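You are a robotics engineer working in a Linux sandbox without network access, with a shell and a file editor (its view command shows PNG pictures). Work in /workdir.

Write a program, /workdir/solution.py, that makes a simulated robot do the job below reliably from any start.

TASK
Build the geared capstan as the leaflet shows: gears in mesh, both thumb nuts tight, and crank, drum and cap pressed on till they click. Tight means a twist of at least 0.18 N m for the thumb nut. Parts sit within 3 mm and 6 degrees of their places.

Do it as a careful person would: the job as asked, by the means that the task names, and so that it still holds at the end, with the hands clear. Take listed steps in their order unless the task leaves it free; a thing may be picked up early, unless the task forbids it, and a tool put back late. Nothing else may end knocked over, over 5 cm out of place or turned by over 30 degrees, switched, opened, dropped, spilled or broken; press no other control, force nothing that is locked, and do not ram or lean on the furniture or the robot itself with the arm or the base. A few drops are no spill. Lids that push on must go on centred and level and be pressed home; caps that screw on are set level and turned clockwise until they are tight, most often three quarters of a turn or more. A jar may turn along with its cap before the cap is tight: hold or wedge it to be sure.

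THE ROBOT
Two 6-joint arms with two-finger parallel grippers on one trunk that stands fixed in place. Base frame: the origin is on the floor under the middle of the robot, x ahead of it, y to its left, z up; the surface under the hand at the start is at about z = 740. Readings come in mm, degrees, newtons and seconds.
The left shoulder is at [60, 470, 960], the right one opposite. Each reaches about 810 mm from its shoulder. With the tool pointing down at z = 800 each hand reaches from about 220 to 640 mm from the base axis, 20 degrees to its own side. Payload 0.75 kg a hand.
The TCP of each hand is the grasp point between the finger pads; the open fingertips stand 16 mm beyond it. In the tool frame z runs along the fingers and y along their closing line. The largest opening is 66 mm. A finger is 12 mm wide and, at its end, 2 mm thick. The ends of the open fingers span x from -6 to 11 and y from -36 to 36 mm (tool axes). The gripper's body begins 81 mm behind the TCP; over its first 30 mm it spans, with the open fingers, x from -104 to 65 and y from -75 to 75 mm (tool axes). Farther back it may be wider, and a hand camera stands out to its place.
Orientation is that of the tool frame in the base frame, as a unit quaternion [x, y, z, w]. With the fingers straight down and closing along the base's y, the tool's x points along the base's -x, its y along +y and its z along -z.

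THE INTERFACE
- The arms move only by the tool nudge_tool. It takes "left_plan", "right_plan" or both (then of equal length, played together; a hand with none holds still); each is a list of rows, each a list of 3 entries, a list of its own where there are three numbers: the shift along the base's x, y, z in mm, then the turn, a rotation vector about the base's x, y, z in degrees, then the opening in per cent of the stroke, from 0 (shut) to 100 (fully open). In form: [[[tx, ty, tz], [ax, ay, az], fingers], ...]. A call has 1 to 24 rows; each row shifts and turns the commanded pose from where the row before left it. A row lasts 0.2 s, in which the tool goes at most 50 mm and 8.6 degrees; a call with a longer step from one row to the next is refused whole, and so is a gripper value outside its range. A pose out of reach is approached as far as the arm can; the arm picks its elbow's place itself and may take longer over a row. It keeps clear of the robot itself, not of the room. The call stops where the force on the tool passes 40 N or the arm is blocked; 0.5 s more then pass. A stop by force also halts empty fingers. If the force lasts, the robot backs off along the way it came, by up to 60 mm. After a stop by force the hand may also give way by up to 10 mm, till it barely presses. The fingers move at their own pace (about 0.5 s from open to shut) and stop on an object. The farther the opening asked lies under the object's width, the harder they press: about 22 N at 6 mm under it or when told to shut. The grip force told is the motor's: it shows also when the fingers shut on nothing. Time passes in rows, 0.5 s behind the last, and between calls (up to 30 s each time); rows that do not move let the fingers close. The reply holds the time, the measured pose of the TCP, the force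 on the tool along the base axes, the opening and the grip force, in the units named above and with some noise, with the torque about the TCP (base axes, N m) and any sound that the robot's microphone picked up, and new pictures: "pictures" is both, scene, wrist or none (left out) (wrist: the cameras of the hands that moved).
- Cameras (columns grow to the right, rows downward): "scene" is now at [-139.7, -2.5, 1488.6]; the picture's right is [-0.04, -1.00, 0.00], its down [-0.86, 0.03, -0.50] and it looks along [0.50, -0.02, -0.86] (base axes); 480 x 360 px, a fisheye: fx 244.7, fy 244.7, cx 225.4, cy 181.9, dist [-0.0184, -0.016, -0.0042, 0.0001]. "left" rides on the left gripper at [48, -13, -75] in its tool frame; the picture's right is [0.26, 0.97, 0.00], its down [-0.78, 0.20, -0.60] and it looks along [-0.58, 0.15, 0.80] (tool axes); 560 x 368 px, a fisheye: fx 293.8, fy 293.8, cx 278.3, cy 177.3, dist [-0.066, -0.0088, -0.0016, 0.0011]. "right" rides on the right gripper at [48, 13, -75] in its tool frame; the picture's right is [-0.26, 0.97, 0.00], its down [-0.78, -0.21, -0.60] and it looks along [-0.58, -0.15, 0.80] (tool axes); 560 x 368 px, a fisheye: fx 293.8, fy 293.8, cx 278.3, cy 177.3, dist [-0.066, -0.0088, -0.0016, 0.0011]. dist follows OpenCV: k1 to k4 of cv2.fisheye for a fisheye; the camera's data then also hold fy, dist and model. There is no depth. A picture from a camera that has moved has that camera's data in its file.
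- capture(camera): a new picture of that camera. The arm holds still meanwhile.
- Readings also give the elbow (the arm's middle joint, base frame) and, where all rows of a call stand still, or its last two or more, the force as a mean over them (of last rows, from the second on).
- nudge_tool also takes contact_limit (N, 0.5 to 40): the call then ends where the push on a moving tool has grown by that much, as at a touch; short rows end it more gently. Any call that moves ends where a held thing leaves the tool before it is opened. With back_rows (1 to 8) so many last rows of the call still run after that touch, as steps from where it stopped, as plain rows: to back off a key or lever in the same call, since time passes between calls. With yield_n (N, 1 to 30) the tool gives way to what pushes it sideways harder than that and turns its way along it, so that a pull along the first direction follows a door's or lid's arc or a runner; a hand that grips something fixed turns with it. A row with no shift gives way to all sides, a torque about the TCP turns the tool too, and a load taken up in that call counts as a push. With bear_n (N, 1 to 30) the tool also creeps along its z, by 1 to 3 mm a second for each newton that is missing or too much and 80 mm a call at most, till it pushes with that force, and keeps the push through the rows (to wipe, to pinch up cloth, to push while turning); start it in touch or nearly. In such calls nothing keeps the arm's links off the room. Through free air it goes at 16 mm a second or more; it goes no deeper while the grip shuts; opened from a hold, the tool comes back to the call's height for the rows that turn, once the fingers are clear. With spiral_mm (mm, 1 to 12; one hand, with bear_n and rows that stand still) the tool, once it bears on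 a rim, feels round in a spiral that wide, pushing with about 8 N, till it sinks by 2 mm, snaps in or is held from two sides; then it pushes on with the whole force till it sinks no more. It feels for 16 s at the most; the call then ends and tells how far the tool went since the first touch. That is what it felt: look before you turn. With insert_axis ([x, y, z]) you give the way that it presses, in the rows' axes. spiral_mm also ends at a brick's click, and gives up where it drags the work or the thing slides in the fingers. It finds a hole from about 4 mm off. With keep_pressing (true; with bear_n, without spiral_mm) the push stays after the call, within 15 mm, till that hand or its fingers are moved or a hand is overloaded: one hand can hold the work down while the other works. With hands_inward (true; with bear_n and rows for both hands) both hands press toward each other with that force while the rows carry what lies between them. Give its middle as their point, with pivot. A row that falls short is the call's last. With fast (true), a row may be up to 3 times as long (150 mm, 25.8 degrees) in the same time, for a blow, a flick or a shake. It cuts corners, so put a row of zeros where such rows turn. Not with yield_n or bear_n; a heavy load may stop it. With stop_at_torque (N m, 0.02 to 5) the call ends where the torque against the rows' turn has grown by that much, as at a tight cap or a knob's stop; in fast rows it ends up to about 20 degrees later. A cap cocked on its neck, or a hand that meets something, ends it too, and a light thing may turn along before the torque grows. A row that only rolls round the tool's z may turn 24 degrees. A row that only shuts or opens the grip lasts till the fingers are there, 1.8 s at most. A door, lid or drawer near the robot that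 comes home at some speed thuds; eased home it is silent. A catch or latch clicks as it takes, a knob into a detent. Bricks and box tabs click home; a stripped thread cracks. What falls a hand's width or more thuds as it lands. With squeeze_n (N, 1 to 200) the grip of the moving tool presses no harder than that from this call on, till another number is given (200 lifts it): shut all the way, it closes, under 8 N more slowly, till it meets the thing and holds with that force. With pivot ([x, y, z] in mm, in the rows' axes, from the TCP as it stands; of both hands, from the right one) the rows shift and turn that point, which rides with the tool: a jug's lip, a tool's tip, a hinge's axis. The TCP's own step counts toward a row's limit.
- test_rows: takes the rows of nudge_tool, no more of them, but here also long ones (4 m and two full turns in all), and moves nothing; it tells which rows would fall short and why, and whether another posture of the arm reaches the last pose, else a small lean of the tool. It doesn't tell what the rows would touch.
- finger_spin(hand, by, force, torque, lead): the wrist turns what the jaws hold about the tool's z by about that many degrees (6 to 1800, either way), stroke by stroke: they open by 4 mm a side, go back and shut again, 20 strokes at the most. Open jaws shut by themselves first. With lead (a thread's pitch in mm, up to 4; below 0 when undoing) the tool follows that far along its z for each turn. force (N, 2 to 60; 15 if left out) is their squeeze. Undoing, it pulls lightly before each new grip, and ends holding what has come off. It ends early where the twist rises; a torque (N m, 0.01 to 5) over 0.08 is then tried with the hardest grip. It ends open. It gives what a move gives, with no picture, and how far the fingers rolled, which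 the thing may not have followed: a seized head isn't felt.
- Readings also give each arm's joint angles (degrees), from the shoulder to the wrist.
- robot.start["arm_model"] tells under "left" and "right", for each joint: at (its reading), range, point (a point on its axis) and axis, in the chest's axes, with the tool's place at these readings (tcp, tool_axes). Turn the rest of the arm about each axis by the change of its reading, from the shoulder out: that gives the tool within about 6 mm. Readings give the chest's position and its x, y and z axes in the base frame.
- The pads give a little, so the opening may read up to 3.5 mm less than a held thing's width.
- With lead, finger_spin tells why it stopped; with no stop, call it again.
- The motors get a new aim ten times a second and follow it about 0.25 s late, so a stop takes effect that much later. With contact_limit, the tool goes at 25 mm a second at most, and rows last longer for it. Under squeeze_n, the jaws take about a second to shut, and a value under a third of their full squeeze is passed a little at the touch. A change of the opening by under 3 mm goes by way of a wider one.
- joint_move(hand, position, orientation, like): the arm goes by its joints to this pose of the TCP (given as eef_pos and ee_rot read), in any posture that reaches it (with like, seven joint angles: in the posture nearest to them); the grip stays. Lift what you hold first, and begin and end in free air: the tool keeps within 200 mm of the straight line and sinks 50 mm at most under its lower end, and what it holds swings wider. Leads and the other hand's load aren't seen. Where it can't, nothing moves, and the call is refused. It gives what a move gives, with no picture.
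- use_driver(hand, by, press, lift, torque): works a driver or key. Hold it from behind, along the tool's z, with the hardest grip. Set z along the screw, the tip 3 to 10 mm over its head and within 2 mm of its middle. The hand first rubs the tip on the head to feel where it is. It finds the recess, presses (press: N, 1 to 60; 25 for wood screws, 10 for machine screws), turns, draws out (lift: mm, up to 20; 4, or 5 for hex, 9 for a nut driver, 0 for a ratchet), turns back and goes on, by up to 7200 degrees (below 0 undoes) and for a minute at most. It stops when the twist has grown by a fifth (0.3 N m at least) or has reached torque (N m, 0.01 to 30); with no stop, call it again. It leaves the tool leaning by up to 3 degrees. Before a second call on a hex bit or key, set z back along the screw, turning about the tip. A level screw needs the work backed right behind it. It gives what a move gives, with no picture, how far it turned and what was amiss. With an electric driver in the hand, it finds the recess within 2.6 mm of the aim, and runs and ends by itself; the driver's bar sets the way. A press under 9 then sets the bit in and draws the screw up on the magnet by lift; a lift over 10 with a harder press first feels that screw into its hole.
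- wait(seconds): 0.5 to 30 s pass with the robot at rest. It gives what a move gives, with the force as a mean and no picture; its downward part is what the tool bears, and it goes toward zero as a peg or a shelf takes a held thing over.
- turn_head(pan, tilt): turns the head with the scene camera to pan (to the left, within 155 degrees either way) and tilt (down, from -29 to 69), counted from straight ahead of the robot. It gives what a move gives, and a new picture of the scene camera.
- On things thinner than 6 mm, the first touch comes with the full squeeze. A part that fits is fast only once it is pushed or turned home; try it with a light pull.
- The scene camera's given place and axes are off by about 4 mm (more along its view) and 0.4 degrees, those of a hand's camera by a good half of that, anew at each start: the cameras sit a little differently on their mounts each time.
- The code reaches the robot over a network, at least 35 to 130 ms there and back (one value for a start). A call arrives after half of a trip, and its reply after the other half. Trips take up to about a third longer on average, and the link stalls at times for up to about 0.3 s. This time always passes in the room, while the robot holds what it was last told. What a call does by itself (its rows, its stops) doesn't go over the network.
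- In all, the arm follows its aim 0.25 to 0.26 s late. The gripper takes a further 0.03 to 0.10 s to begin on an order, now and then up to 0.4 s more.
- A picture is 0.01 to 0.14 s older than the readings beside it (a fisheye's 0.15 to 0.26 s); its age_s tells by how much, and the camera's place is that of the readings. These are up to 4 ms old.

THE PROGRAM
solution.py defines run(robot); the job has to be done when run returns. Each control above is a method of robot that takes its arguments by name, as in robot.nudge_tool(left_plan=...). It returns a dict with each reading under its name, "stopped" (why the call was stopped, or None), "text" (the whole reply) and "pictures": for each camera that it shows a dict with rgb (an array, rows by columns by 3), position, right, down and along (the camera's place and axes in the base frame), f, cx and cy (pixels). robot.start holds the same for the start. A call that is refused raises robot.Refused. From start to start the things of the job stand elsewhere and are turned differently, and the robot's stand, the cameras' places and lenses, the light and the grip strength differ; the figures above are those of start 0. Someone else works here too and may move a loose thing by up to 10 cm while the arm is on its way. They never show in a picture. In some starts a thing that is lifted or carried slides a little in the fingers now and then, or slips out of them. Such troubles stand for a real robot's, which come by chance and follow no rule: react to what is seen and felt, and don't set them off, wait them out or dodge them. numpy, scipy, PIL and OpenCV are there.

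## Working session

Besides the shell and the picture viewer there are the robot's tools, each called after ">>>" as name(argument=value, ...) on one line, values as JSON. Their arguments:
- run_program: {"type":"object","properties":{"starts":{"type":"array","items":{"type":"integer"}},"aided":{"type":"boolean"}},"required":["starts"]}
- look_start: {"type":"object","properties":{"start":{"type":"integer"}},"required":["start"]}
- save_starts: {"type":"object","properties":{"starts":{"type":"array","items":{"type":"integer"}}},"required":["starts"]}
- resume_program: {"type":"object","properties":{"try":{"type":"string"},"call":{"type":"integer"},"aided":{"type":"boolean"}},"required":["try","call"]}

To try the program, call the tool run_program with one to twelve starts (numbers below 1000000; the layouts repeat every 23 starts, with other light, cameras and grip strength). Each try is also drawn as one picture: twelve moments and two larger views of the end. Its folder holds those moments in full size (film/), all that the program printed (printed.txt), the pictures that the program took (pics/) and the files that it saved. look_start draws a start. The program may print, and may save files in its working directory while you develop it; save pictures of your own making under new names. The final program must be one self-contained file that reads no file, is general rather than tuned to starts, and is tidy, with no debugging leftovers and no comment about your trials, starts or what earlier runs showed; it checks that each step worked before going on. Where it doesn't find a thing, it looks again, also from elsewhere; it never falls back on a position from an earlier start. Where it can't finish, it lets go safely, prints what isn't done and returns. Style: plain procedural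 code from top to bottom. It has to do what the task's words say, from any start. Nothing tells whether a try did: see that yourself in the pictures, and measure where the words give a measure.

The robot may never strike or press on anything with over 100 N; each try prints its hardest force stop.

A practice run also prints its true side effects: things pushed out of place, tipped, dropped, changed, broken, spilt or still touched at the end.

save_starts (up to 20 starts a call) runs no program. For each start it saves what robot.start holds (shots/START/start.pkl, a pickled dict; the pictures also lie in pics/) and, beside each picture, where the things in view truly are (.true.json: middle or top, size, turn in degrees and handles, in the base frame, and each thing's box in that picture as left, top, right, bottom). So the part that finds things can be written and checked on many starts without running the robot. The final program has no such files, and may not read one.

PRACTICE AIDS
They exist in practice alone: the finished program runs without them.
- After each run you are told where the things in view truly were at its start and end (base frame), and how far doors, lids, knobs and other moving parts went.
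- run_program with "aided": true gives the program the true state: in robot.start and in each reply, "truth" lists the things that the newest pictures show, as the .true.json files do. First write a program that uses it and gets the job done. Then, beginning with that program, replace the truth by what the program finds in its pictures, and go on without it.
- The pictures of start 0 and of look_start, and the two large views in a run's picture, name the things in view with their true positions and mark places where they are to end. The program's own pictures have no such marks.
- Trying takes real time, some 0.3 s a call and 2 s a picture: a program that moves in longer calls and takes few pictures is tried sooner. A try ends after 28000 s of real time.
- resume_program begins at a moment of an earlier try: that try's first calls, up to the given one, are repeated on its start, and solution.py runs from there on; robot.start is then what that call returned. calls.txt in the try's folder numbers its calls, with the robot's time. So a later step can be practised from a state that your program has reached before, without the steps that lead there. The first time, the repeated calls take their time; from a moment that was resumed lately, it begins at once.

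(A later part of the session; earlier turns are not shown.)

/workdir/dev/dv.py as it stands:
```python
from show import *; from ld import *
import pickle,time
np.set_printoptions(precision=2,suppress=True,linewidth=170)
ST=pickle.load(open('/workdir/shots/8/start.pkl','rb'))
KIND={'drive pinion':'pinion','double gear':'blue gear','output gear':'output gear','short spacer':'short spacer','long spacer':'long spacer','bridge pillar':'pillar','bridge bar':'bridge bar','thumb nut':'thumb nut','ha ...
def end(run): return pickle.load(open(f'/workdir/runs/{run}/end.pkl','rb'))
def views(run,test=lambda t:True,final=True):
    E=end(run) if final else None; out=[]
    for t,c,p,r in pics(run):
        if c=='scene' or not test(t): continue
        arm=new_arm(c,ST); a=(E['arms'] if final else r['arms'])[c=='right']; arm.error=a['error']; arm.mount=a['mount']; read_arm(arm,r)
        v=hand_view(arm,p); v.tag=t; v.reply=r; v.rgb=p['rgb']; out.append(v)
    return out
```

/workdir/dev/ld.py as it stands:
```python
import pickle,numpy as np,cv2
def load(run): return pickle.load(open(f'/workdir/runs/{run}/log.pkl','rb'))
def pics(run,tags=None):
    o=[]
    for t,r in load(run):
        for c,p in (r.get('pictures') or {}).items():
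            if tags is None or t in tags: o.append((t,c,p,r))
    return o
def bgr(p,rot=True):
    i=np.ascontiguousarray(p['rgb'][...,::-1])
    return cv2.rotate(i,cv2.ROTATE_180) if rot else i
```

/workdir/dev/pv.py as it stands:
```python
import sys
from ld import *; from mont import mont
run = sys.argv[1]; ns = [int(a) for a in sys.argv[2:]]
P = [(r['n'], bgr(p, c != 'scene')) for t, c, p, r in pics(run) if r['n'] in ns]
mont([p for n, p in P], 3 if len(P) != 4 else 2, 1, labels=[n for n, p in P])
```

```bash
cd /workdir; sed -n '/===== yellow/,$p' runs/049_start941/notes.txt | cut -c1-170 | head -40; echo; sed -n '/===== pillar/,/===== bridge/p' runs/049_start932/notes.txt | cut -c1-150 | grep -v checkpoint; cat dev/tr.py
```

```text
[197] ===== yellow gear 350.8
[197] checkpoint
[201] hover yellow gear 0.63 0.59 [-2.87 -2.62 -2.23]
[208] at grasp yellow gear 0.34 0.27 [-4.48 -2.62  0.14] [-1.15  1.24  1.66 -0.03 -0.01  0.57]
[212] at grasp yellow gear 0.35 0.28 [ 0.04  0.65 -0.13] [-0.36 -0.38 -0.12 -0.19  0.01  0.08]
[213] width 18.3
[213] SETBACK the fingers did not close on the yellow gear
[218] plate 0.97 0.92 842.94 [ 0.07  0.57  0.33  0.12 -0.1   0.05]
[221] hover yellow gear 0.54 0.51 [ 3.22  1.9  -1.16]
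[229] at grasp yellow gear 0.27 0.2 [-0.89 -0.52 -0.59] [ 0.68 -0.45  0.79 -0.    0.05 -0.13]
[230] width 0.0
[230] SETBACK the fingers did not close on the yellow gear
[235] plate 0.97 0.93 842.53 [-0.22  0.22  0.07  0.07 -0.03  0.12]
[238] hover yellow gear 0.16 0.0 [-8.91 -0.62 -0.02]
[238] SETBACK the yellow gear is not where it was
[242] plate 0.97 0.91 832.7 [ 0.08 -0.06 -0.05  0.11 -0.02 -0.14]
[242] views 159 [('left', array([485.,  57., 936.])), ('left', array([538., 107., 927.])), ('left', array([436., -10., 939.])), ('left', array([493., -40., 949.])), ('rig
[254] is crank 0.77 [501.46 -96.  ]
[254] is thumb nut 0.56 [ 596.75 -149.98]
[254] is yellow gear 0.53 [686.9  -11.02]
[254] SETBACK neither hand has a way to grip the yellow gear
[256] plate 0.98 0.94 798.25 [ 0.08  0.1  -0.12  0.1  -0.01  0.16]
[256] SETBACK neither hand has a way to grip the yellow gear
[258] plate 0.98 0.93 812.01 [ 0.09  0.    0.04  0.15 -0.11 -0.03]
[258] SETBACK neither hand has a way to grip the yellow gear
[260] plate 0.98 0.95 827.66 [-0.16 -0.14 -0.3   0.08 -0.   -0.06]
[260] SETBACK neither hand has a way to grip the yellow gear
[262] plate 0.98 0.94 829.11 [ 0.33  0.22 -0.24  0.19 -0.04  0.  ]
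[262] SETBACK neither hand has a way to grip the yellow gear
[264] plate 0.98 0.94 802.76 [-0.29 -0.3  -0.39  0.07 -0.05 -0.  ]
[264] SETBACK neither hand has a way to grip the yellow gear
[266] plate 0.97 0.91 844.97 [-0.34  0.32 -0.02  0.04 -0.06  0.06]
[266] SETBACK neither hand has a way to grip the yellow gear
[266] TROUBLE neither hand has a way to grip the yellow gear

[270] ===== pillar 476.1
[273] hover pillar 0.95 0.78 [-0.42 -1.5  -0.28]
[277] at grasp pillar 0.88 0.69 [ 0.01 -0.21 -0.37] [ 0.01 -0.41 -0.28  0.14  0.08 -0.33]
[278] width 14.8
[282] held pillar 0.89 [-0.33 -0.1   0.49  0.19  0.18 -0.34]
[282] plate 0.8 0.7 532.09 [-0.25  3.54 -0.56  0.01 -0.3   0.01]
[284] seek t 502.2 [ -0.39 101.46  69.47] F [-0.7, 2.1, 7.1] M [0.07, 0.15, -0.02] w 14.8  []
[285] seek t 504.8 [ -0.5  100.72  69.48] F [2.5, 0.7, 8.7] M [0.06, -0.11, 0.04] w 14.8  []
[286] seek t 507.5 [ 0.03 99.18 69.49] F [0.3, 1.2, 9.8] M [0.08, -0.13, -0.07] w 14.8  []
[287] seek t 510.1 [-1.47 99.02 69.47] F [-3.5, 2.3, 8.4] M [-0.05, -0.13, -0.02] w 14.8  []
[288] seek t 512.8 [  0.84 100.43  69.2 ] F [-2.0, -0.3, 9.4] M [-0.13, 0.06, -0.1] w 14.8  []
[289] seek t 515.4 [  0.21 100.93  69.4 ] F [-1.3, 0.4, 8.4] M [-0.08, -0.14, -0.15] w 14.8  []
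[290] seek t 518.0 [ -0.31 100.37  69.37] F [-4.0, 1.9, 8.1] M [-0.12, -0.11, -0.1] w 14.8  []
[291] seek t 520.7 [-1.99 97.23 63.12] F [2.8, -0.8, 1.5] M [-0.06, -0.24, 0.07] w 14.8  []
[292] slide t 521.7 [-1.66 97.54 53.38] F [3.6, -0.3, 4.0] M [-0.01, 0.11, -0.12] w 14.8  []
[293] slide t 522.7 [-1.69 97.53 43.94] F [2.5, -0.3, 3.1] M [0.05, 0.06, -0.1] w 14.8  []
[294] slide t 523.8 [-1.8  97.51 34.01] F [1.8, -1.4, 4.1] M [0.05, 0.01, 0.06] w 14.8  []
[295] slide t 524.8 [-1.85 97.05 24.65] F [2.0, -2.2, 4.1] M [0.05, 0.03, 0.04] w 14.8  []
[296] slide t 525.8 [-1.35 97.25 15.9 ] F [2.3, -1.5, 3.9] M [0.04, 0.1, -0.03] w 14.8  []
[297] slide t 526.9 [-1.67 96.98 12.8 ] F [3.8, -0.9, 3.6] M [0.02, 0.13, -0.03] w 14.8  []
[301] plate 0.77 0.64 682.44 [-0.73  0.29  0.51 -0.27  0.16  0.42]
[301] on pin pillar 0.93 133.37 [-0.11 -1.39  3.96]
[301] SETBACK the pillar sits too high
[304] plate 0.96 0.91 677.93 [-0.39 -2.91 -0.57  0.12  0.29  0.14]
[306] plate 0.78 0.63 670.18 [ 0.02  2.73 -0.6  -0.14 -0.19 -0.02]
[306] on pin pillar 0.92 138.85 [ 0.05 -1.44  3.63]
[311] at grasp pillar 0.82 0.0 [ 0.05 -2.1  -1.29] [-0.47 -0.17 -0.59  0.05 -0.08 -0.39]
[312] width 14.4
[313] slide t 550.3 [-0.35 98.39 14.19] F [-0.4, 1.4, 8.1] M [0.04, 0.22, -0.1] w 14.4  []
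[317] plate 0.79 0.67 658.05 [-0.19  0.1   0.31 -0.06 -0.12  0.11]
[317] on pin pillar 0.3 128.48 [-0.46 -0.12  0.09]
[317] on pin pillar 0.84 134.42 [-0.62 -1.15  5.78]
[317] SETBACK the pillar sits too high
[320] plate 0.95 0.91 671.23 [-0.23 -2.68 -0.56  0.17  0.24  0.03]
[322] plate 0.8 0.68 670.33 [-0.05  3.04 -0.55 -0.25 -0.04 -0.06]
[322] on pin pillar 0.29 142.03 [-0.38  0.12  0.05]
[322] on pin pillar 0.84 147.09 [-0.62 -1.56  5.46]
[326] at grasp pillar 0.82 0.0 [-0.95 -1.63 -1.62] [-2.15  0.24 -1.15 -0.15  0.36  0.09]
[327] width 14.4
[328] slide t 573.2 [-0.8  98.01 15.29] F [-4.2, 3.5, 9.8] M [-0.07, 0.01, -0.18] w 14.4  []
[329] slide t 575.9 [-0.48 97.7  15.24] F [-1.1, -0.7, 9.5] M [0.06, 0.05, 0.09] w 14.4  []
[330] slide t 578.5 [-0.75 98.28 15.16] F [-4.2, 2.3, 9.0] M [-0.17, -0.1, 0.19] w 14.4  []
[331] slide t 581.2 [-0.5  97.64 15.15] F [0.7, -1.2, 10.4] M [0.01, -0.04, 0.11] w 14.4  []
[332] slide t 584.7 [-0.65 98.07 15.15] F [0.1, -0.4, 9.5] M [0.0, -0.19, 0.09] w 14.4  []
[333] slide t 588.1 [-0.74 98.21 15.04] F [-1.7, -0.3, 10.9] M [0.06, -0.17, 0.1] w 14.4  []
[333] SETBACK the pillar does not go down to its seat
[336] held pillar 0.73 [-0.97 -0.39  2.22  0.17 -0.78  0.88]
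[338] set down pillar [457.73 290.19 740.01] 0.38 1.5
[343] plate 0.92 0.85 730.96 [-0.47 -2.75 -0.48  0.24  0.18  0.48]
[345] hover pillar 0.97 0.81 [-0.51  0.55 -0.19]
[348] at grasp pillar 0.8 0.68 [-0.02 -0.07 -0.52] [ 1.1   0.59 -1.09  0.13  0.08  0.17]
[349] width 14.4
[352] held pillar 0.86 [-0.12 -0.06  0.76 -0.07  0.53 -0.45]
[352] plate 0.76 0.68 564.54 [ 0.07  2.66 -0.71  0.05 -0.09 -0.04]
[356] seek t 625.1 [ -0.33 101.54  69.36] F [-0.9, 0.2, 9.2] M [0.12, 0.16, 0.09] w 14.4  []
[357] seek t 627.7 [  0.25 100.7   69.35] F [0.3, 1.1, 6.9] M [0.03, -0.2, -0.13] w 14.4  []
[358] seek t 630.4 [-0.61 99.39 69.27] F [-2.2, 2.4, 8.6] M [0.06, -0.13, 0.08] w 14.4  []
[359] seek t 633.0 [-0.29 99.21 69.24] F [-1.8, 1.7, 8.7] M [-0.06, -0.11, -0.1] w 14.4  []
[360] seek t 635.6 [ -0.18 101.6   69.31] F [-1.7, 0.3, 10.8] M [-0.1, 0.0, -0.1] w 14.4  []
[361] seek t 638.3 [  1.5  101.74  69.14] F [-4.2, 1.0, 8.1] M [-0.09, -0.14, -0.06] w 14.4  []
[362] seek t 640.9 [-0.49 97.47 64.87] F [1.4, -1.4, 1.5] M [-0.2, -0.3, -0.07] w 14.4  []
[363] slide t 641.9 [-0.44 97.19 55.47] F [-0.1, 0.6, 3.5] M [-0.04, 0.12, -0.09] w 14.4  []
[364] slide t 643.0 [-0.33 97.43 45.8 ] F [-1.0, -0.6, 3.3] M [0.0, -0.08, -0.1] w 14.4  []
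[365] slide t 644.0 [-0.39 97.31 36.48] F [1.5, -1.8, 3.6] M [0.09, 0.03, -0.16] w 14.4  []
[366] slide t 645.0 [-0.57 96.98 27.71] F [2.4, -2.4, 3.4] M [0.07, 0.08, 0.08] w 14.4  []
[367] slide t 646.1 [-0.31 96.74 18.64] F [3.2, -2.2, 3.6] M [0.14, 0.06, -0.04] w 14.4  []
[368] slide t 647.1 [-0.25 96.75 11.94] F [1.6, -3.5, 3.2] M [0.07, 0.08, 0.06] w 14.4  []
[372] plate 0.76 0.75 674.77 [-0.11 -0.09  0.38 -0.3  -0.08 -0.07]
[372] on pin pillar 0.27 143.22 [-0.36 -0.04 -0.88]
[372] on pin pillar 0.83 149.18 [-0.52 -1.32  5.72]
[372] SETBACK the pillar sits too high
[375] plate 0.93 0.85 681.58 [ 0.02 -2.6  -0.58  0.18  0.16  0.11]
[377] plate 0.85 0.74 662.26 [-0.24 -0.35 -1.01  0.01 -0.   -0.01]
[377] on pin pillar 0.85 153.51 [-0.24 -0.1   0.67]
[383] at grasp pillar 0.84 0.0 [-0.39 -0.54  0.14] [-0.14 -0.05  0.78 -0.02 -0.02  0.08]
[384] width 14.4
[388] plate 0.81 0.73 664.2 [-0.27 -0.15  0.45 -0.04  0.17 -0.07]
[388] on pin pillar 0.89 148.91 [-0.3   0.01  0.75]
[388] ===== pillar 675.0
[390] hover pillar 0.81 0.25 [-0.24 -0.58 -0.1 ]
[394] at grasp pillar 0.7 0.25 [ 0.15 -0.17 -0.34] [-0.22 -0.27 -0.24 -0.25 -0.   -0.32]
[395] width 14.8
[398] held pillar 0.84 [-0.07  0.05  0.83 -0.17  0.08  0.02]
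[398] plate 0.9 0.75 385.71 [ 1.51  0.28 -0.09 -0.02 -0.2  -0.08]
[400] seek t 695.1 [  -0.59 -100.08   65.01] F [-6.2, 5.8, 2.6] M [0.07, -0.07, 0.03] w 14.8  []
[401] slide t 696.1 [  -0.12 -100.08   54.07] F [3.4, -4.2, 3.9] M [0.05, 0.08, 0.13] w 14.8  []
[402] slide t 697.3 [  -0.24 -100.28   41.79] F [0.9, -0.9, 2.5] M [-0.03, 0.04, -0.12] w 14.8  []
[403] slide t 698.3 [  -0.64 -100.62   30.56] F [0.5, -1.3, 3.1] M [0.13, -0.08, 0.05] w 14.8  []
[404] slide t 699.4 [  -0.52 -100.57   20.36] F [2.5, -2.7, 3.7] M [0.13, 0.03, 0.13] w 14.8  []
[405] slide t 700.4 [  -0.41 -100.02   11.5 ] F [-6.2, 7.9, 5.8] M [-0.14, -0.1, -0.09] w 14.8  []
[409] plate 0.88 0.64 370.66 [-0.15  0.06  0.01  0.1  -0.04  0.08]
[409] on pin pillar 0.92 140.88 [-0.26  0.08  0.47]
[409] ===== bridge bar 704.7
import sys
from dv import *
run, a, b = sys.argv[1], int(sys.argv[2]), int(sys.argv[3]); names = sys.argv[4:]
arm = new_arm('left', ST); arms = [arm, new_arm('right', ST)]
for t, r in load(run):
    if a <= r['n'] <= b and 'clock' in r:
        k = int('right_plan' in r['arguments']); arm = arms[k]; s = arm.name
        arm.error = r['arms'][k]['error']; read_arm(arm, r); T = true_tool(arm)
        th = [(x['name'][:8], [int(v) for v in x['centre']], int(x['yaw']), int(x['tilt'])) for x in r.get('truth') or [] if any(n in x['name'] for n in names) and length(x['centre'][:2] - T[:2, 3]) < 220]
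        ar = {k[0] if k.endswith('plan') else k[:4]: (len(v) if k.endswith('plan') else v) for k, v in r['arguments'].items()}
        print(r['n'], ' '.join(f'{k}{v}' for k, v in ar.items()), 'tips', carry(T, [2.5, 0, 16]).round(1), 'hd %.0f tl %.1f' % (heading_of(T) / DEG, 180 - tilt_of(T) / DEG), 'w', r[s + '_width'], 'F', np.round(r[s + '_wrist_force']).astype(int), *th, (r['stopped'] or '')[:30])
```

```bash
cd /workdir && ls && ls dev && wc -l src/* && df -h /workdir | tail -1
```

```text
__pycache__
dev
pics
runs
shots
solution.py
src
start0
a.py
ba1.pkl
ba1.py
baseline_030.py
build.sh
cam.py
cap1.py
cap2.py
cap3.py
caph.py
caph2.py
caph3.py
capv.py
capw.py
capx.py
col0.py
cover.py
dv.py
ed.py
edge0.py
exp1.py
exp2.py
exp3.py
exp4.py
exp5.py
explib.py
final.py
final_039.py
fing.pkl
fing0.py
fing1.py
fing2.py
fing3.py
fric.py
fric2.py
fric3.py
fric4.py
hid1.py
id0.py
id1.py
id2.py
id3.py
kin.py
lay.py
ld.py
lf0.py
lf1.py
mont.py
moved.py
nips.py
notes.txt
nutc.py
nutc2.py
nutc3.py
nutf.py
nutp.py
nutr.py
nutv.py
pj.py
pl.py
play.py
plot.py
prof0.py
prof1.py
prof2.py
pv.py
q.py
recal.py
res.sh
rp.py
sc0.py
seat1.py
show.py
sk.py
slab.py
slab2.py
slides.py
slips.py
sol.py
src_023
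src_030
src_038
st0.py
t1.py
t2.py
t3.py
tb0.py
tight.py
tm.py
tools_layout.py
tr.py
v.png
v2.png
x_close.py
x_common.py
x_curve.py
x_curve2.py
x_flip.py
x_full.py
x_ins.py
x_j.py
x_survey.py
x_sv.py
x_tq.py
  109 src/10_head.py
  223 src/20_arm.py
  101 src/30_shapes.py
  232 src/40_sight.py
   55 src/42_colour.py
  111 src/45_travel.py
   88 src/47_scene.py
  122 src/50_calibrate.py
  187 src/60_measure.py
  179 src/65_survey.py
  268 src/70_handling.py
  108 src/75_plate.py
  220 src/80_build.py
  101 src/90_main.py
 2104 total
/dev/vda        252G   29G   53G  36% /
```

```bash
cd /workdir && cat src/60_measure* src/70_handling*
```

```text
# ---------------------------------------------------------------- measuring things

# For things that are not round: the range of turns to search through, and the step, in degrees.
TURNS = {"pinion": (30, 3), "blue gear": (30, 2.5), "yellow gear": (30, 2.5),
         "output gear": (15, 2.5), "crank": (360, 12), "bridge bar": (13.5, 1.5),
         "nut on edge": (180, 10)}
COLOURS = {"short spacer": [PALE], "long spacer": [PALE], "pinion": [ORANGE], "blue gear": [BLUE],
           "yellow gear": [YELLOW], "output gear": [GREEN], "pillar": [DARK], "bridge bar": [PALE],
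           "crank": [DARK, RED], "drum": [RED], "cap": [PALE, DARK], "thumb nut": [YELLOW, PALE],
           "upturned nut": [YELLOW, PALE], "nut on edge": [YELLOW, PALE]}
# The ways a thumb nut can rest, with weights for the edges found: those of its collar are faint.
NUT_RESTS = {"thumb nut": 1.0, "upturned nut": 1.38, "nut on edge": 1.0}


def placed(job):
    return [thing for thing in job.things if thing.frame is not None]


def fixtures(job):
    """The leaflet, the plate and what is built on it."""
    return [job.leaflet, job.plate] + [part for part in job.parts if part.seat is not None]


def sort_colours(job, view):
    hidden = view.blind | grown(height_map(view, fixtures(job)) > 0, 3)
    view.colours = colours_of(view, ~hidden & table_pixels(job, view))
    view.unsure = grown(hidden, 10)
    return view


def inspect(job, arm):
    return sort_colours(job, look(job, arm))


def turns_of(thing):
    period, step = TURNS.get(thing.name, (1, 1))
    return np.arange(-(period // step // 2), period / step / 2) * step * DEG


def cover_for(job, view, thing):
    """The height map of the other things that may hide some of this one."""
    others = [other for other in placed(job) if other.frame is not thing.frame
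              and length(other.frame[:2, 3] - thing.frame[:2, 3]) < 200]
    return height_map(view, others)


def inside_and_around(view, thing):
    inside = height_map(view, [thing]) > 0
    return inside, grown(inside, 7) & ~grown(inside, 2)


def likeness(view, thing):
    """From 0 to 1, how well the thing's colours fill its outline, with bare wood around it."""
    inside, around = (view.colours[mask] for mask in inside_and_around(view, thing))
    share = np.isin(inside, COLOURS[thing.name]).sum() / (np.sum(inside != HIDDEN) + 10)
    bare = 1 - np.sum(around > WOOD) / (np.sum(around != HIDDEN) + 10)
    if thing.name == "cap":  # its flanks mirror the wood
        share = np.interp(share, (0, 0.33, 0.55, 1), (0, 0.9, 0.9, 0.3))
    return share * bare ** 3


def search_by_colour(view, thing, reach):
    """The thing's pose, shifted so that its outline best encloses a patch of its colours."""
    shifts, scores = level_shifts(reach, 1.5), 0
    middle = carry(thing.frame, skin(thing)).mean(axis=0)
    moves = project(view, middle + shifts) - project(view, middle)
    own = np.isin(view.colours, COLOURS[thing.name]) * 1.0 - (view.colours == WOOD)
    for sign, mask in zip((1, -1), inside_and_around(view, thing)):
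        pixels = np.argwhere(mask)[::mask.sum() // 400 + 1, ::-1]
        scores += sign * pick(own, pixels + moves[:, None]).sum(axis=1) / (len(pixels) + 1)
    return nudged(thing.frame, np.r_[shifts[scores.argmax()], 0, 0, 0])


def locate(job, view, thing, reach):
    """Measures a thing that stands upright within reach of where it is thought to be."""
    cover, turns, layers = cover_for(job, view, thing), turns_of(thing), edge_layers(view, 1)

    def starts():
        if reach > 4:
            yield search_by_colour(view, thing, reach)
            yield search(view, thing, edge_layers(view, 2), reach, 2, turns[::2], cover)[1]
        yield search(view, thing, layers, reach, 1, turns[::2], cover)[1]

    fits = []
    for frame in starts():
        guess = Record(name=thing.name, frame=frame)
        guess.frame = search(view, guess, layers, 3, 1, turns, cover)[1]
        fit = fit_thing(view, guess, spread((4, 4, 0.8), (0.3, 0.3, 4)), (3, 2, 1.5), cover)
        fit.likeness = likeness(view, Record(name=thing.name, frame=fit.frame))
        fit.score = fit.found * fit.likeness
        fits.append(fit)
        if fit.score > 0.6:
            break
    return max(fits, key=lambda fit: fit.score)


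def measure_part(job, arm, part, reach):
    """Measures a part; from an upright hand, it is also seen in which way a loose nut rests."""
    view = inspect(job, arm)
    fit = locate(job, view, part, reach)
    if part.name in NUT_RESTS and part.seat is None and tilt_of(true_tool(arm)) > 170 * DEG:
        others = [(name, locate(job, view, Record(name=name, frame=part.frame), reach))
                  for name in NUT_RESTS if name != part.name]
        job.note("rests", part.name, fit.found, fit.score, [(name, round(float(other.found), 2), round(float(other.score), 2)) for name, other in others])
        name, other = max(others, key=lambda pair: NUT_RESTS[pair[0]] * pair[1].found)
        if (NUT_RESTS[name] * other.found > 1.1 * NUT_RESTS[part.name] * fit.found
                and other.score > 0.25):
            part.name, part.frame = name, upright_on_table(other.frame)
            raise Trouble("the thumb nut rests in another way than was thought")
    return fit


def measure_held(view):
    """Measures how the part sits between the fingers, which centre it along their closing line."""
    arm = view.arm
    part, tool = arm.held, true_tool(arm)
    pads, axes = carry(tool, [1, 0, 10]), np.kron(np.eye(2), tool[:3, :3])
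    lever = np.eye(6)
    lever[:3, 3:] = np.cross(np.eye(3), part.frame[:3, 3] - pads).T
    doubt = lever @ axes @ spread((1.5, 0.3, 1.5), (0.7, 3, 4)) @ axes.T @ lever.T
    best = fit_thing(view, part, doubt, (8, 5, 3, 2, 1.5))
    for reach, enough in ((7, 0.55), (13, 0.35)):  # it may have slid or swung
        if best.found >= enough:
            break
        layers = edge_layers(view, 1)
        for drop, swing in product((0, 5), np.array([0, -10, 10]) * DEG):
            swung = nudged(pose(pads), np.r_[-drop * UP, swing * tool[:3, 1]]) @ pose(-pads)
            guess = Record(name=part.name, frame=swung @ part.frame)
            guess.frame = search(view, guess, layers, reach, 1)[1]
            fit = fit_thing(view, guess, (reach / 3.5) ** 2 * doubt, (3, 2, 1.5),
                            expected=part.frame)
            if fit.found > best.found + 0.1:
                best = fit
    return best


def put_plate(job, frame):
    job.plate.frame = frame
    for part in job.parts:
        if part.seat is not None:
            part.frame = frame @ part.seat


def on_plate(job, frame):
    return inverse(job.plate.frame) @ frame


def fit_plate(job, view, slack):
    """Fits the plate, which may have slid by about so many mm, around what is built on it."""
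    plate = job.plate
    cover = cover_for(job, view, plate)
    doubt = camera_doubt(view, plate.frame, 1, 0.25) + spread((slack, slack, 0), (0, 0, slack / 3))
    windows = (30, 20, 10, 5) if slack > 5 else (10, 5)
    rough = fit_thing(view, plate, doubt, windows, cover, contrast=PLATE_CONTRAST).frame
    fit = fit_thing(view, Record(name=plate.name, frame=rough), doubt, (2.5, 1.5), cover,
                    plate.frame)
    job.note("plate", fit.found, fit.least_found, fit.extent, step_between(job.plate.frame, fit.frame) / np.r_[1, 1, 1, DEG, DEG, DEG])
    return fit


def measure_plate(job, view):
    """Measures the plate from close by, where the arm's last errors then cancel out."""
    fit = fit_plate(job, view, 1.5)
    if fit.found < 0.6:
        raise Trouble("the bedplate is not where it was")
    put_plate(job, fit.frame)


def measure_on_pin(job, view, part, step):
    """Fits a part to its pin's line, at its seat or higher up; None if it is not there."""
    cover, layers = cover_for(job, view, part), edge_layers(view, 1)
    for heights in ([step.seat], np.arange(step.seat, step.tip, 2.5)):
        guesses = [Record(name=part.name, frame=job.plate.frame @ pose((0, step.y, height)))
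                   for height in heights]
        frame = max((search(view, guess, layers, 1, 1, turns_of(part), cover) for guess in guesses),
                    key=lambda result: result[0])[1]
        expected = on_plate(job, frame)
        expected[:2, 3] = 0, step.y
        fit = fit_thing(view, Record(name=part.name, frame=frame),
                        spread((0.6, 0.6, 3), (0.7, 0.7, 4)), (3, 2, 1.5), cover,
                        job.plate.frame @ expected)
        job.note("on pin", part.name, fit.found, fit.extent, on_plate(job, fit.frame)[:3, 3] - [0, step.y, step.seat])
        if fit.found > 0.45 and fit.extent > 80:
            return on_plate(job, fit.frame)
    return None


# ---------------------------------------------------------------- picking up and setting down

# Each part's width at the grip, and the heights of the grip's middle and of the fingertips.
GRIPS = {"short spacer": (15, 7, 2.5), "long spacer": (15, 13, 5), "pillar": (16, 22, 12),
         "pinion": (15.6, 32, 20), "blue gear": (26.6, 16, 11), "yellow gear": (26.6, 16, 11),
         "output gear": (15.6, 16, 11), "bridge bar": (30, 5.5, 2), "thumb nut": (26, 8, 2.5),
         "crank": (40, 7, 2), "drum": (33.7, 34, 20), "cap": (22, 4, 1.5),
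         "upturned nut": (26, 5, 2), "nut on edge": (26, 12.9, 6), "stud": (5.7, 45, 36)}
PAD_X = 2.5  # the middle of the finger pads in the tool frame
HOVER = 42.0
MOST_LEAN = 56 * DEG
TIPPING_LEAN = 41 * DEG


def opening_for(part):
    return min(GRIPS[part.name][0] + 20, FULL_OPENING)


def grasp_pose(part, yaw, lean):
    _, middle, tips = GRIPS[part.name]
    axes = tool_axes(yaw, lean)
    tool = pose(part.frame[:3, 3] + middle * UP - axes @ [PAD_X, 0, 16 - middle + tips], axes)
    lowest = carry(tool, FINGER[0][:4])[:, 2].min()
    return raised(tool, max(part.frame[2, 3] + tips - lowest, 0))


def grasp_yaws(part):
    """The pads lie along the bar, on two teeth each of a small gear, and on a nut's rim."""
    if part.name == "nut on edge":
        return [yaw_of(part.frame)]
    if part.name == "bridge bar":
        return yaw_of(part.frame) + np.array([90, 270]) * DEG
    if part.name in ("blue gear", "yellow gear"):
        return yaw_of(part.frame) + np.arange(15, 360, 30) * DEG
    return np.arange(0, 360, 10) * DEG


def above(arm, tool, height=HOVER):
    return drawn_in(arm, tool, tool[2, 3] + height, 0)


def room_for(arm, tool, points, columns):
    """The hand's clearance at a pose and on its way down to it."""
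    if not reaches(arm, tool) or carry(tool, BODY_POINTS)[:, 2].min() < TABLE + 5:
        return -np.inf
    return min(clearance(carry(stop, points), columns)
               for stop in (tool, above(arm, tool, 20), above(arm, tool)))


def strain(arm, tool):
    """A cost for postures that are twisted, or so stretched that friction reads as a blow."""
    joints = readings_for(arm, tool) / DEG
    return (0.05 * abs(joints[5] + 40 * arm.side) + 0.1 * abs(joints[3])
            + np.interp(joints[2], (18, 38, 43, 48), (100, 45, 8, 0)) + 2 * max(0, joints[1] - 77))


def plan_grasp(job, arm, part, most_lean, near=None):
    """The best grasp in reach: upright if it can be, clear of others, the wrist little rolled.

    An upturned nut is gripped with the hand leaning ahead, so that it can be tipped far.
    """
    columns, points = obstacles(job, part), hand_points(arm, opening_for(part), holding=False)
    leans = np.arange(0, most_lean + 1e-6, 4 * DEG)
    penalties = 2 * np.abs(leans - TIPPING_LEAN) if part.name == "upturned nut" else leans
    best = np.inf, None
    for (penalty, lean), yaw in product(sorted(zip(penalties / DEG, leans)), grasp_yaws(part)):
        if penalty > best[0]:
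            break
        tool = grasp_pose(part, yaw, lean)
        room = room_for(arm, tool, points, columns)
        if room > 2:
            cost = penalty + 3 * max(14 - room, 0) + strain(arm, tool)
            if near is not None:
                cost += length(step_between(near, tool)[3:]) / DEG
            if cost < best[0]:
                best = cost, tool
    return best


def grasp_for(job, arm, part, most_lean=0.0, near=None):
    tool = plan_grasp(job, arm, part, most_lean, near)[1]
    if tool is None:
        raise Trouble(f"the {arm.name} hand has no way to grip the {part.name}")
    return tool


def close_on(job, arm, part, tool):
    """Goes down to a grasp, measures the part between the fingers and grips it."""
    move(job, arm, above(arm, tool, 20))
    for _ in range(2):
        move(job, arm, tool, 10)
        settle(job, arm, tool, within=(1.2, 0.8, 1.2))
        fit = measure_part(job, arm, part, 4)
        shift = fit.frame[:3, 3] - part.frame[:3, 3]
        job.note("at grasp", part.name, fit.found, fit.score, shift, step_between(tool, true_tool(arm)) / np.r_[1, 1, 1, DEG, DEG, DEG])
        tool, part.frame = pose(tool[:3, 3] + shift, tool[:3, :3]), fit.frame
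        if length(step_between(tool, true_tool(arm))[:3]) < 3:
            break
    set_opening(job, arm, 0)
    job.note("width", arm.width)
    if abs(arm.width + 1.5 - GRIPS[part.name][0]) > 4:
        raise Trouble(f"the fingers did not close on the {part.name}")
    arm.held, arm.grip = part, inverse(true_tool(arm)) @ part.frame
    arm.grip[1, 3] -= carry(arm.grip, GRIPS[part.name][1] * UP)[1]


def pick_up(job, arm, part, most_lean=0.0):
    """Measures the part from above, grips it and lifts it."""
    make_way(job, arm)
    arm.opening, tool = opening_for(part), grasp_for(job, arm, part, most_lean)
    for _ in range(3):
        travel(job, arm, above(arm, tool))
        fit = measure_part(job, arm, part, 16)
        job.note("hover", part.name, fit.found, fit.score, step_between(part.frame, fit.frame)[:3])
        if fit.score < 0.2 and fit.likeness < 0.6:
            raise lost(part, "is not where it was")
        part.frame = upright_on_table(fit.frame)
        before, tool = tool, grasp_for(job, arm, part, most_lean, tool)
        if length(step_between(before, tool)[:3]) < 6:
            break
    close_on(job, arm, part, tool)
    move(job, arm, above(arm, true_tool(arm), 30), 10)


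def let_go(job, arm):
    """Takes the pressure off what the hand grips, opens and rises."""
    arm.held = None
    move(job, arm, true_tool(arm), touching=True)
    set_opening(job, arm, arm.width + 13)
    move(job, arm, above(arm, true_tool(arm)), 12)


def holding_at(arm, position, heading):
    """The tool pose, looking along heading, that holds its part upright with its foot here."""
    tool = inverse(arm.grip)
    tool = pose(position, turn((heading - heading_of(tool)) * UP)) @ tool
    return tool


def heading_of(tool):
    return np.arctan2(-tool[0, 1], tool[1, 1])


def plan_set_down(job, arm, keep_free):
    """Where to put the held part so that the building arm gets at it as well as may be."""
    part, columns = arm.held, np.vstack([obstacles(job), *keep_free])
    points, radius = hand_points(arm, GRIPS[part.name][0] + 12), length(skin(part)[:, :2]).max()
    spots = GRID[::2, ::2][grown(job.table, -8)[::2, ::2]]
    spots = spots[length((spots - arm.shoulder)[:, :2]) < 730]
    room = np.array([clearance(spot[None], columns, 80) for spot in spots]) - radius
    costs = (0.5 * np.maximum(length((spots - job.builder.shoulder)[:, :2]) - 545, 0)
             + np.maximum(40 - room, 0) + 0.03 * length(spots - part.frame[:3, 3]))
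    best = np.inf, None
    for index in sorted(np.flatnonzero(room > 14), key=lambda index: costs[index]):
        if costs[index] > best[0] - 15:
            break
        options = []
        for heading in np.arange(0, 360, 15) * DEG:
            tool = holding_at(arm, spots[index], heading)
            space = room_for(arm, tool, points, columns)
            if space > 5:
                options.append((costs[index] + 3 * max(14 - space, 0) + strain(arm, tool), tool))
        options.sort(key=lambda option: option[0])
        for cost, tool in options[:1 if len(grasp_yaws(part)) > 2 else None]:
            if cost < best[0]:
                there = Record(name=part.name, frame=tool @ arm.grip)
                cost += min(plan_grasp(job, job.builder, there, 0)[0], 60)
                if cost < best[0]:
                    best = cost, tool
    if best[1] is None:
        raise Trouble(f"there is no free place for the {part.name}")
    return best[1]


def set_down(job, arm, keep_free=(), checked=True):
    """Stands the held part on the table, away from these columns too."""
    tool = plan_set_down(job, arm, keep_free)
    spot, heading = (tool @ arm.grip)[:3, 3], heading_of(tool)
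    travel(job, arm, above(arm, tool, 25))
    if checked:
        check_grip(job, arm)
    tool = holding_at(arm, spot, heading)
    move(job, arm, raised(tool, 2), 8)
    for press in (1.5, 2.5, 3.5, 5):
        bear(job, arm, raised(tool, -1), press)
        if arm.held.frame[2, 3] < TABLE + 0.8:
            break
    part = arm.held
    job.note("set down", part.name, part.frame[:3, 3], tilt_of(part.frame) / DEG, press)
    let_go(job, arm)
    part.frame = upright_on_table(part.frame)


def tip_over(job, arm, keep_free):
    """Sets a fallen nut down on its rim with the hand leaning back, which turns it onwards.

    From its head it comes onto its edge, with the collar ahead, and from there it falls upright.
    """
    nut, axes = arm.held, tool_axes(0, -TIPPING_LEAN).T
    middle = carry(arm.grip, GRIPS[nut.name][1] * UP)
    before, nut.name = nut.name, "nut on edge"
    arm.grip = pose(middle - GRIPS[nut.name][1] * axes @ UP, axes)
    set_down(job, arm, keep_free, checked=False)
    if before == "nut on edge":
        nut.name, nut.frame = nut.kind, nut.frame @ pose((8, 0, 0))


def check_grip(job, arm):
    """Looks how the held part sits in the fingers now, and returns the view."""
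    view = look(job, arm)
    fit = measure_held(view)
    grip = inverse(true_tool(arm)) @ fit.frame
    job.note("held", arm.held.name, fit.found, step_between(arm.grip, grip) / np.r_[1, 1, 1, DEG, DEG, DEG])
    arm.grip, arm.held.frame = grip, fit.frame
    return view


def bring(job, part):
    """Moves a part, by either arm, until it is upright and the builder can grip it from above."""
    favour = 12
    for _ in range(5):
        if part.name == part.kind and plan_grasp(job, job.builder, part, 0)[0] < 45:
            return
        before = distance_from(job.builder.shoulder, part)
        if not move_part(job, part, favour=favour):
            make_room(job, part)
        elif distance_from(job.builder.shoulder, part) > before - 30:
            favour = 200
    if part.name != part.kind:
        raise Trouble(f"the {part.kind} is not upright")


def distance_from(place, part):
    return np.inf if part.frame is None else length(part.frame[:3, 3] - place)


def move_part(job, part, keep_free=(), favour=12):
    """Moves a part by the arm that grips it best, the builder being favoured; False if none can."""
    costs = [plan_grasp(job, arm, part, MOST_LEAN)[0] - favour * (arm is job.builder)
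             for arm in job.arms]
    if min(costs) == np.inf:
        return False
    arm = job.arms[np.argmin(costs)]
    pick_up(job, arm, part, MOST_LEAN)
    if part.name == part.kind:
        set_down(job, arm, keep_free)
    else:
        tip_over(job, arm, keep_free)
    return True


def make_room(job, part):
    """Moves the nearest loose neighbour that can be gripped well away from a part."""
    place = part.frame[:3, 3]
    others = [other for other in job.parts
              if other is not part and other.seat is None and distance_from(place, other) < 150]
    for other in sorted(others, key=lambda other: distance_from(place, other)):
        if move_part(job, other, [(*place[:2], 1, 0, 0, 0, 70, TABLE + 1)]):
            return
    raise Trouble(f"neither hand has a way to grip the {part.name}")


def make_way(job, arm):
    for other in job.arms:
        if other is not arm:
            park(job, other)
```

```bash
cd /workdir/dev && python3 tr.py 049_start941 196 240 gear | cut -c1-220; grep -n "" ../runs/049_start941/notes.txt | sed -n '1,400p' | grep -n -i -E "yellow|trouble|width" | head -40 | cut -c1-220
```

```text
196 l4 tips [484.1 179.9 803.3] hd -99 tl 0.5 w 38.9 F [-2  1 -6] ('double g', [482, 178, 762], 149, 0) 
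197 l1 pictwrist tips [484.2 179.8 803.6] hd -99 tl 0.5 w 38.9 F [-1  1 -6] ('double g', [482, 178, 762], 149, 0) 
198 l20 tips [ 267.3  438.3 1013.9] hd -0 tl 0.2 w 38.9 F [ 6 -2  2] 
199 r24 tips [637.6 -25.8 814.5] hd 45 tl 47.7 w 47.0 F [-8 -5  3] ('double g', [634, -34, 750], -173, 0) 
200 r1 tips [639.2 -24.8 799.5] hd 45 tl 48.3 w 47.0 F [-12  -7   3] ('double g', [634, -34, 750], -173, 0) 
201 r1 pictwrist tips [639.1 -24.9 798.8] hd 45 tl 48.3 w 47.0 F [-13  -8   4] ('double g', [634, -34, 750], -173, 0) 
202 r4 tips [636.2 -29.7 775.6] hd 22 tl 51.6 w 47.0 F [-8 -9  7] ('double g', [634, -34, 750], -173, 0) 
203 r3 tips [636.6 -28.6 755.3] hd 23 tl 52.2 w 47.0 F [-8 -8  7] ('double g', [634, -34, 750], -173, 0) 
204 r1 tips [637.5 -31.9 753.7] hd 23 tl 51.9 w 47.0 F [11 12 -8] ('double g', [634, -34, 750], -173, 0) 
205 r1 tips [639.4 -32.7 756.9] hd 22 tl 52.1 w 47.0 F [ 0  0 -5] ('double g', [634, -34, 750], -173, 0) 
206 r1 tips [635.8 -30.7 753.4] hd 22 tl 52.0 w 47.0 F [ 11  10 -10] ('double g', [634, -34, 750], -173, 0) 
207 r1 tips [635.6 -29.3 756.7] hd 23 tl 52.0 w 47.0 F [ 0  1 -6] ('double g', [634, -34, 750], -173, 0) 
208 r1 pictwrist tips [635.8 -29.2 757.1] hd 23 tl 52.0 w 47.0 F [ 0  0 -5] ('double g', [634, -34, 750], -173, 0) 
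209 r1 tips [633.1 -34.5 753.6] hd 22 tl 52.0 w 47.0 F [12 10 -8] ('double g', [634, -34, 750], -173, 0) 
210 r1 tips [631.6 -33.  754.7] hd 23 tl 51.7 w 47.0 F [ 9  9 -9] ('double g', [634, -34, 750], -173, 0) 
211 r1 tips [632.  -34.  755.1] hd 22 tl 51.8 w 47.0 F [ 1 -1 -2] ('double g', [634, -34, 750], -173, 0) 
212 r1 pictwrist tips [632.1 -33.5 755.5] hd 22 tl 51.9 w 47.0 F [ 3  3 -4] ('double g', [634, -34, 750], -173, 0) 
213 r2 tips [632.7 -32.4 757. ] hd 23 tl 52.3 w 18.3 F [ 8  7 -1] ('double g', [634, -34, 752], -172, 0) 
214 r2 tips [632.7 -32.9 757.1] hd 22 tl 52.3 w 45.5 F [ 8  6 -5] ('double g', [634, -34, 750], -172, 0) 
215 r8 tips [632.9 -34.1 813.8] hd 22 tl 51.8 w 45.5 F [ 8  8 -8] ('double g', [634, -34, 750], -172, 0) 
216 r23 tips [ 267.1 -440.6 1014.1] hd 0 tl 0.1 w 45.5 F [5 2 2] 
217 l18 tips [445.8 158.8 879.1] hd -7 tl 0.5 w 65.8 F [-10   8   0] ('double g', [482, 178, 762], 149, 0) 
218 l1 pictwrist tips [446.1 158.5 878.7] hd -7 tl 0.5 w 65.8 F [-9  8  0] ('double g', [482, 178, 762], 149, 0) 
219 l17 tips [ 269.9  439.9 1013.2] hd -0 tl 0.4 w 65.8 F [ 6 -2  3] 
220 r24 tips [631.1 -29.4 797. ] hd 44 tl 48.1 w 46.4 F [-12  -6   5] ('double g', [634, -34, 750], -172, 0) 
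221 r1 pictwrist tips [631.5 -29.1 797.5] hd 44 tl 48.2 w 46.4 F [-12  -7   4] ('double g', [634, -34, 750], -172, 0) 
222 r3 tips [635.  -30.2 775.2] hd 27 tl 48.1 w 46.4 F [-10 -11   4] ('double g', [634, -34, 750], -172, 0) 
223 r2 tips [636.  -28.6 757.6] hd 27 tl 47.9 w 46.4 F [-12 -10   6] ('double g', [634, -34, 750], -172, 0) 
224 r1 tips [635.9 -31.5 754.2] hd 27 tl 48.2 w 46.4 F [13 11 -7] ('double g', [634, -34, 750], -172, 0) 
225 r1 tips [635.8 -31.6 754.8] hd 27 tl 48.1 w 46.4 F [-1 -1 -5] ('double g', [634, -34, 750], -172, 0) 
226 r1 tips [636.1 -29.  756.8] hd 28 tl 48.3 w 46.4 F [ 4  3 -3] ('double g', [634, -34, 750], -172, 0) 
227 r1 tips [634.5 -30.7 753.4] hd 27 tl 48.1 w 46.4 F [ 6  5 -4] ('double g', [634, -34, 750], -172, 0) 
228 r1 tips [636.1 -30.9 756. ] hd 27 tl 48.0 w 46.4 F [-11 -10   4] ('double g', [634, -34, 750], -172, 0) 
229 r1 pictwrist tips [636.1 -30.8 756. ] hd 27 tl 48.0 w 46.4 F [-7 -7  5] ('double g', [634, -34, 750], -172, 0) 
230 r2 tips [636.4 -31.  755.4] hd 27 tl 47.7 w 0.0 F [-9 -8  3] ('double g', [685, -15, 750], -25, 0) 
231 r2 tips [636.  -30.3 755.5] hd 27 tl 47.8 w 45.5 F [-5 -3  3] ('double g', [685, -15, 750], -25, 0) 
232 r8 tips [635.  -32.5 810.8] hd 27 tl 47.4 w 45.5 F [ 9  8 -6] ('double g', [685, -15, 750], -25, 0) 
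233 r24 tips [ 266.6 -441.  1014.2] hd 0 tl 0.1 w 45.5 F [7 2 2] 
234 l17 tips [447.2 158.2 881.5] hd -6 tl 0.5 w 65.8 F [-10   8  -1] ('double g', [482, 178, 762], 149, 0) 
235 l1 pictwrist tips [447.3 158.1 881.5] hd -6 tl 0.5 w 65.8 F [-9  9  0] ('double g', [482, 178, 762], 149, 0) 
236 l17 tips [ 268.1  440.9 1013.6] hd 0 tl 0.1 w 65.8 F [ 6 -2  3] 
237 r24 tips [635.6 -27.9 798.7] hd 26 tl 47.9 w 46.4 F [-11 -10   4] ('double g', [685, -15, 750], -25, 0) 
238 r1 pictwrist tips [636.  -27.5 799.2] hd 26 tl 48.1 w 46.4 F [-11 -10   4] ('double g', [685, -15, 750], -25, 0) 
239 r8 tips [635.9 -30.1 855. ] hd 26 tl 48.1 w 46.4 F [ 0  1 -6] ('double g', [685, -15, 750], -25, 0) 
240 r23 tips [ 267.3 -441.7 1012.1] hd 0 tl 0.4 w 46.4 F [5 2 3] 
27:27:[64] is yellow gear 0.59 [636.17 -29.37]
41:41:[82] width 13.3
46:46:[96] width 13.6
60:60:[120] width 13.6
76:76:[148] width 14.8
90:90:[169] width 25.8
95:95:[183] width 25.8
105:105:[197] ===== yellow gear 350.8
107:107:[201] hover yellow gear 0.63 0.59 [-2.87 -2.62 -2.23]
108:108:[208] at grasp yellow gear 0.34 0.27 [-4.48 -2.62  0.14] [-1.15  1.24  1.66 -0.03 -0.01  0.57]
109:109:[212] at grasp yellow gear 0.35 0.28 [ 0.04  0.65 -0.13] [-0.36 -0.38 -0.12 -0.19  0.01  0.08]
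110:110:[213] width 18.3
111:111:[213] SETBACK the fingers did not close on the yellow gear
113:113:[221] hover yellow gear 0.54 0.51 [ 3.22  1.9  -1.16]
114:114:[229] at grasp yellow gear 0.27 0.2 [-0.89 -0.52 -0.59] [ 0.68 -0.45  0.79 -0.    0.05 -0.13]
115:115:[230] width 0.0
116:116:[230] SETBACK the fingers did not close on the yellow gear
118:118:[238] hover yellow gear 0.16 0.0 [-8.91 -0.62 -0.02]
119:119:[238] SETBACK the yellow gear is not where it was
124:124:[254] is yellow gear 0.53 [686.9  -11.02]
125:125:[254] SETBACK neither hand has a way to grip the yellow gear
127:127:[256] SETBACK neither hand has a way to grip the yellow gear
129:129:[258] SETBACK neither hand has a way to grip the yellow gear
131:131:[260] SETBACK neither hand has a way to grip the yellow gear
133:133:[262] SETBACK neither hand has a way to grip the yellow gear
135:135:[264] SETBACK neither hand has a way to grip the yellow gear
137:137:[266] SETBACK neither hand has a way to grip the yellow gear
138:138:[266] TROUBLE neither hand has a way to grip the yellow gear
```

```bash
cd /workdir/dev && python3 pv.py 049_start941 201 208 212 221 229
```

```text
(no output)
```

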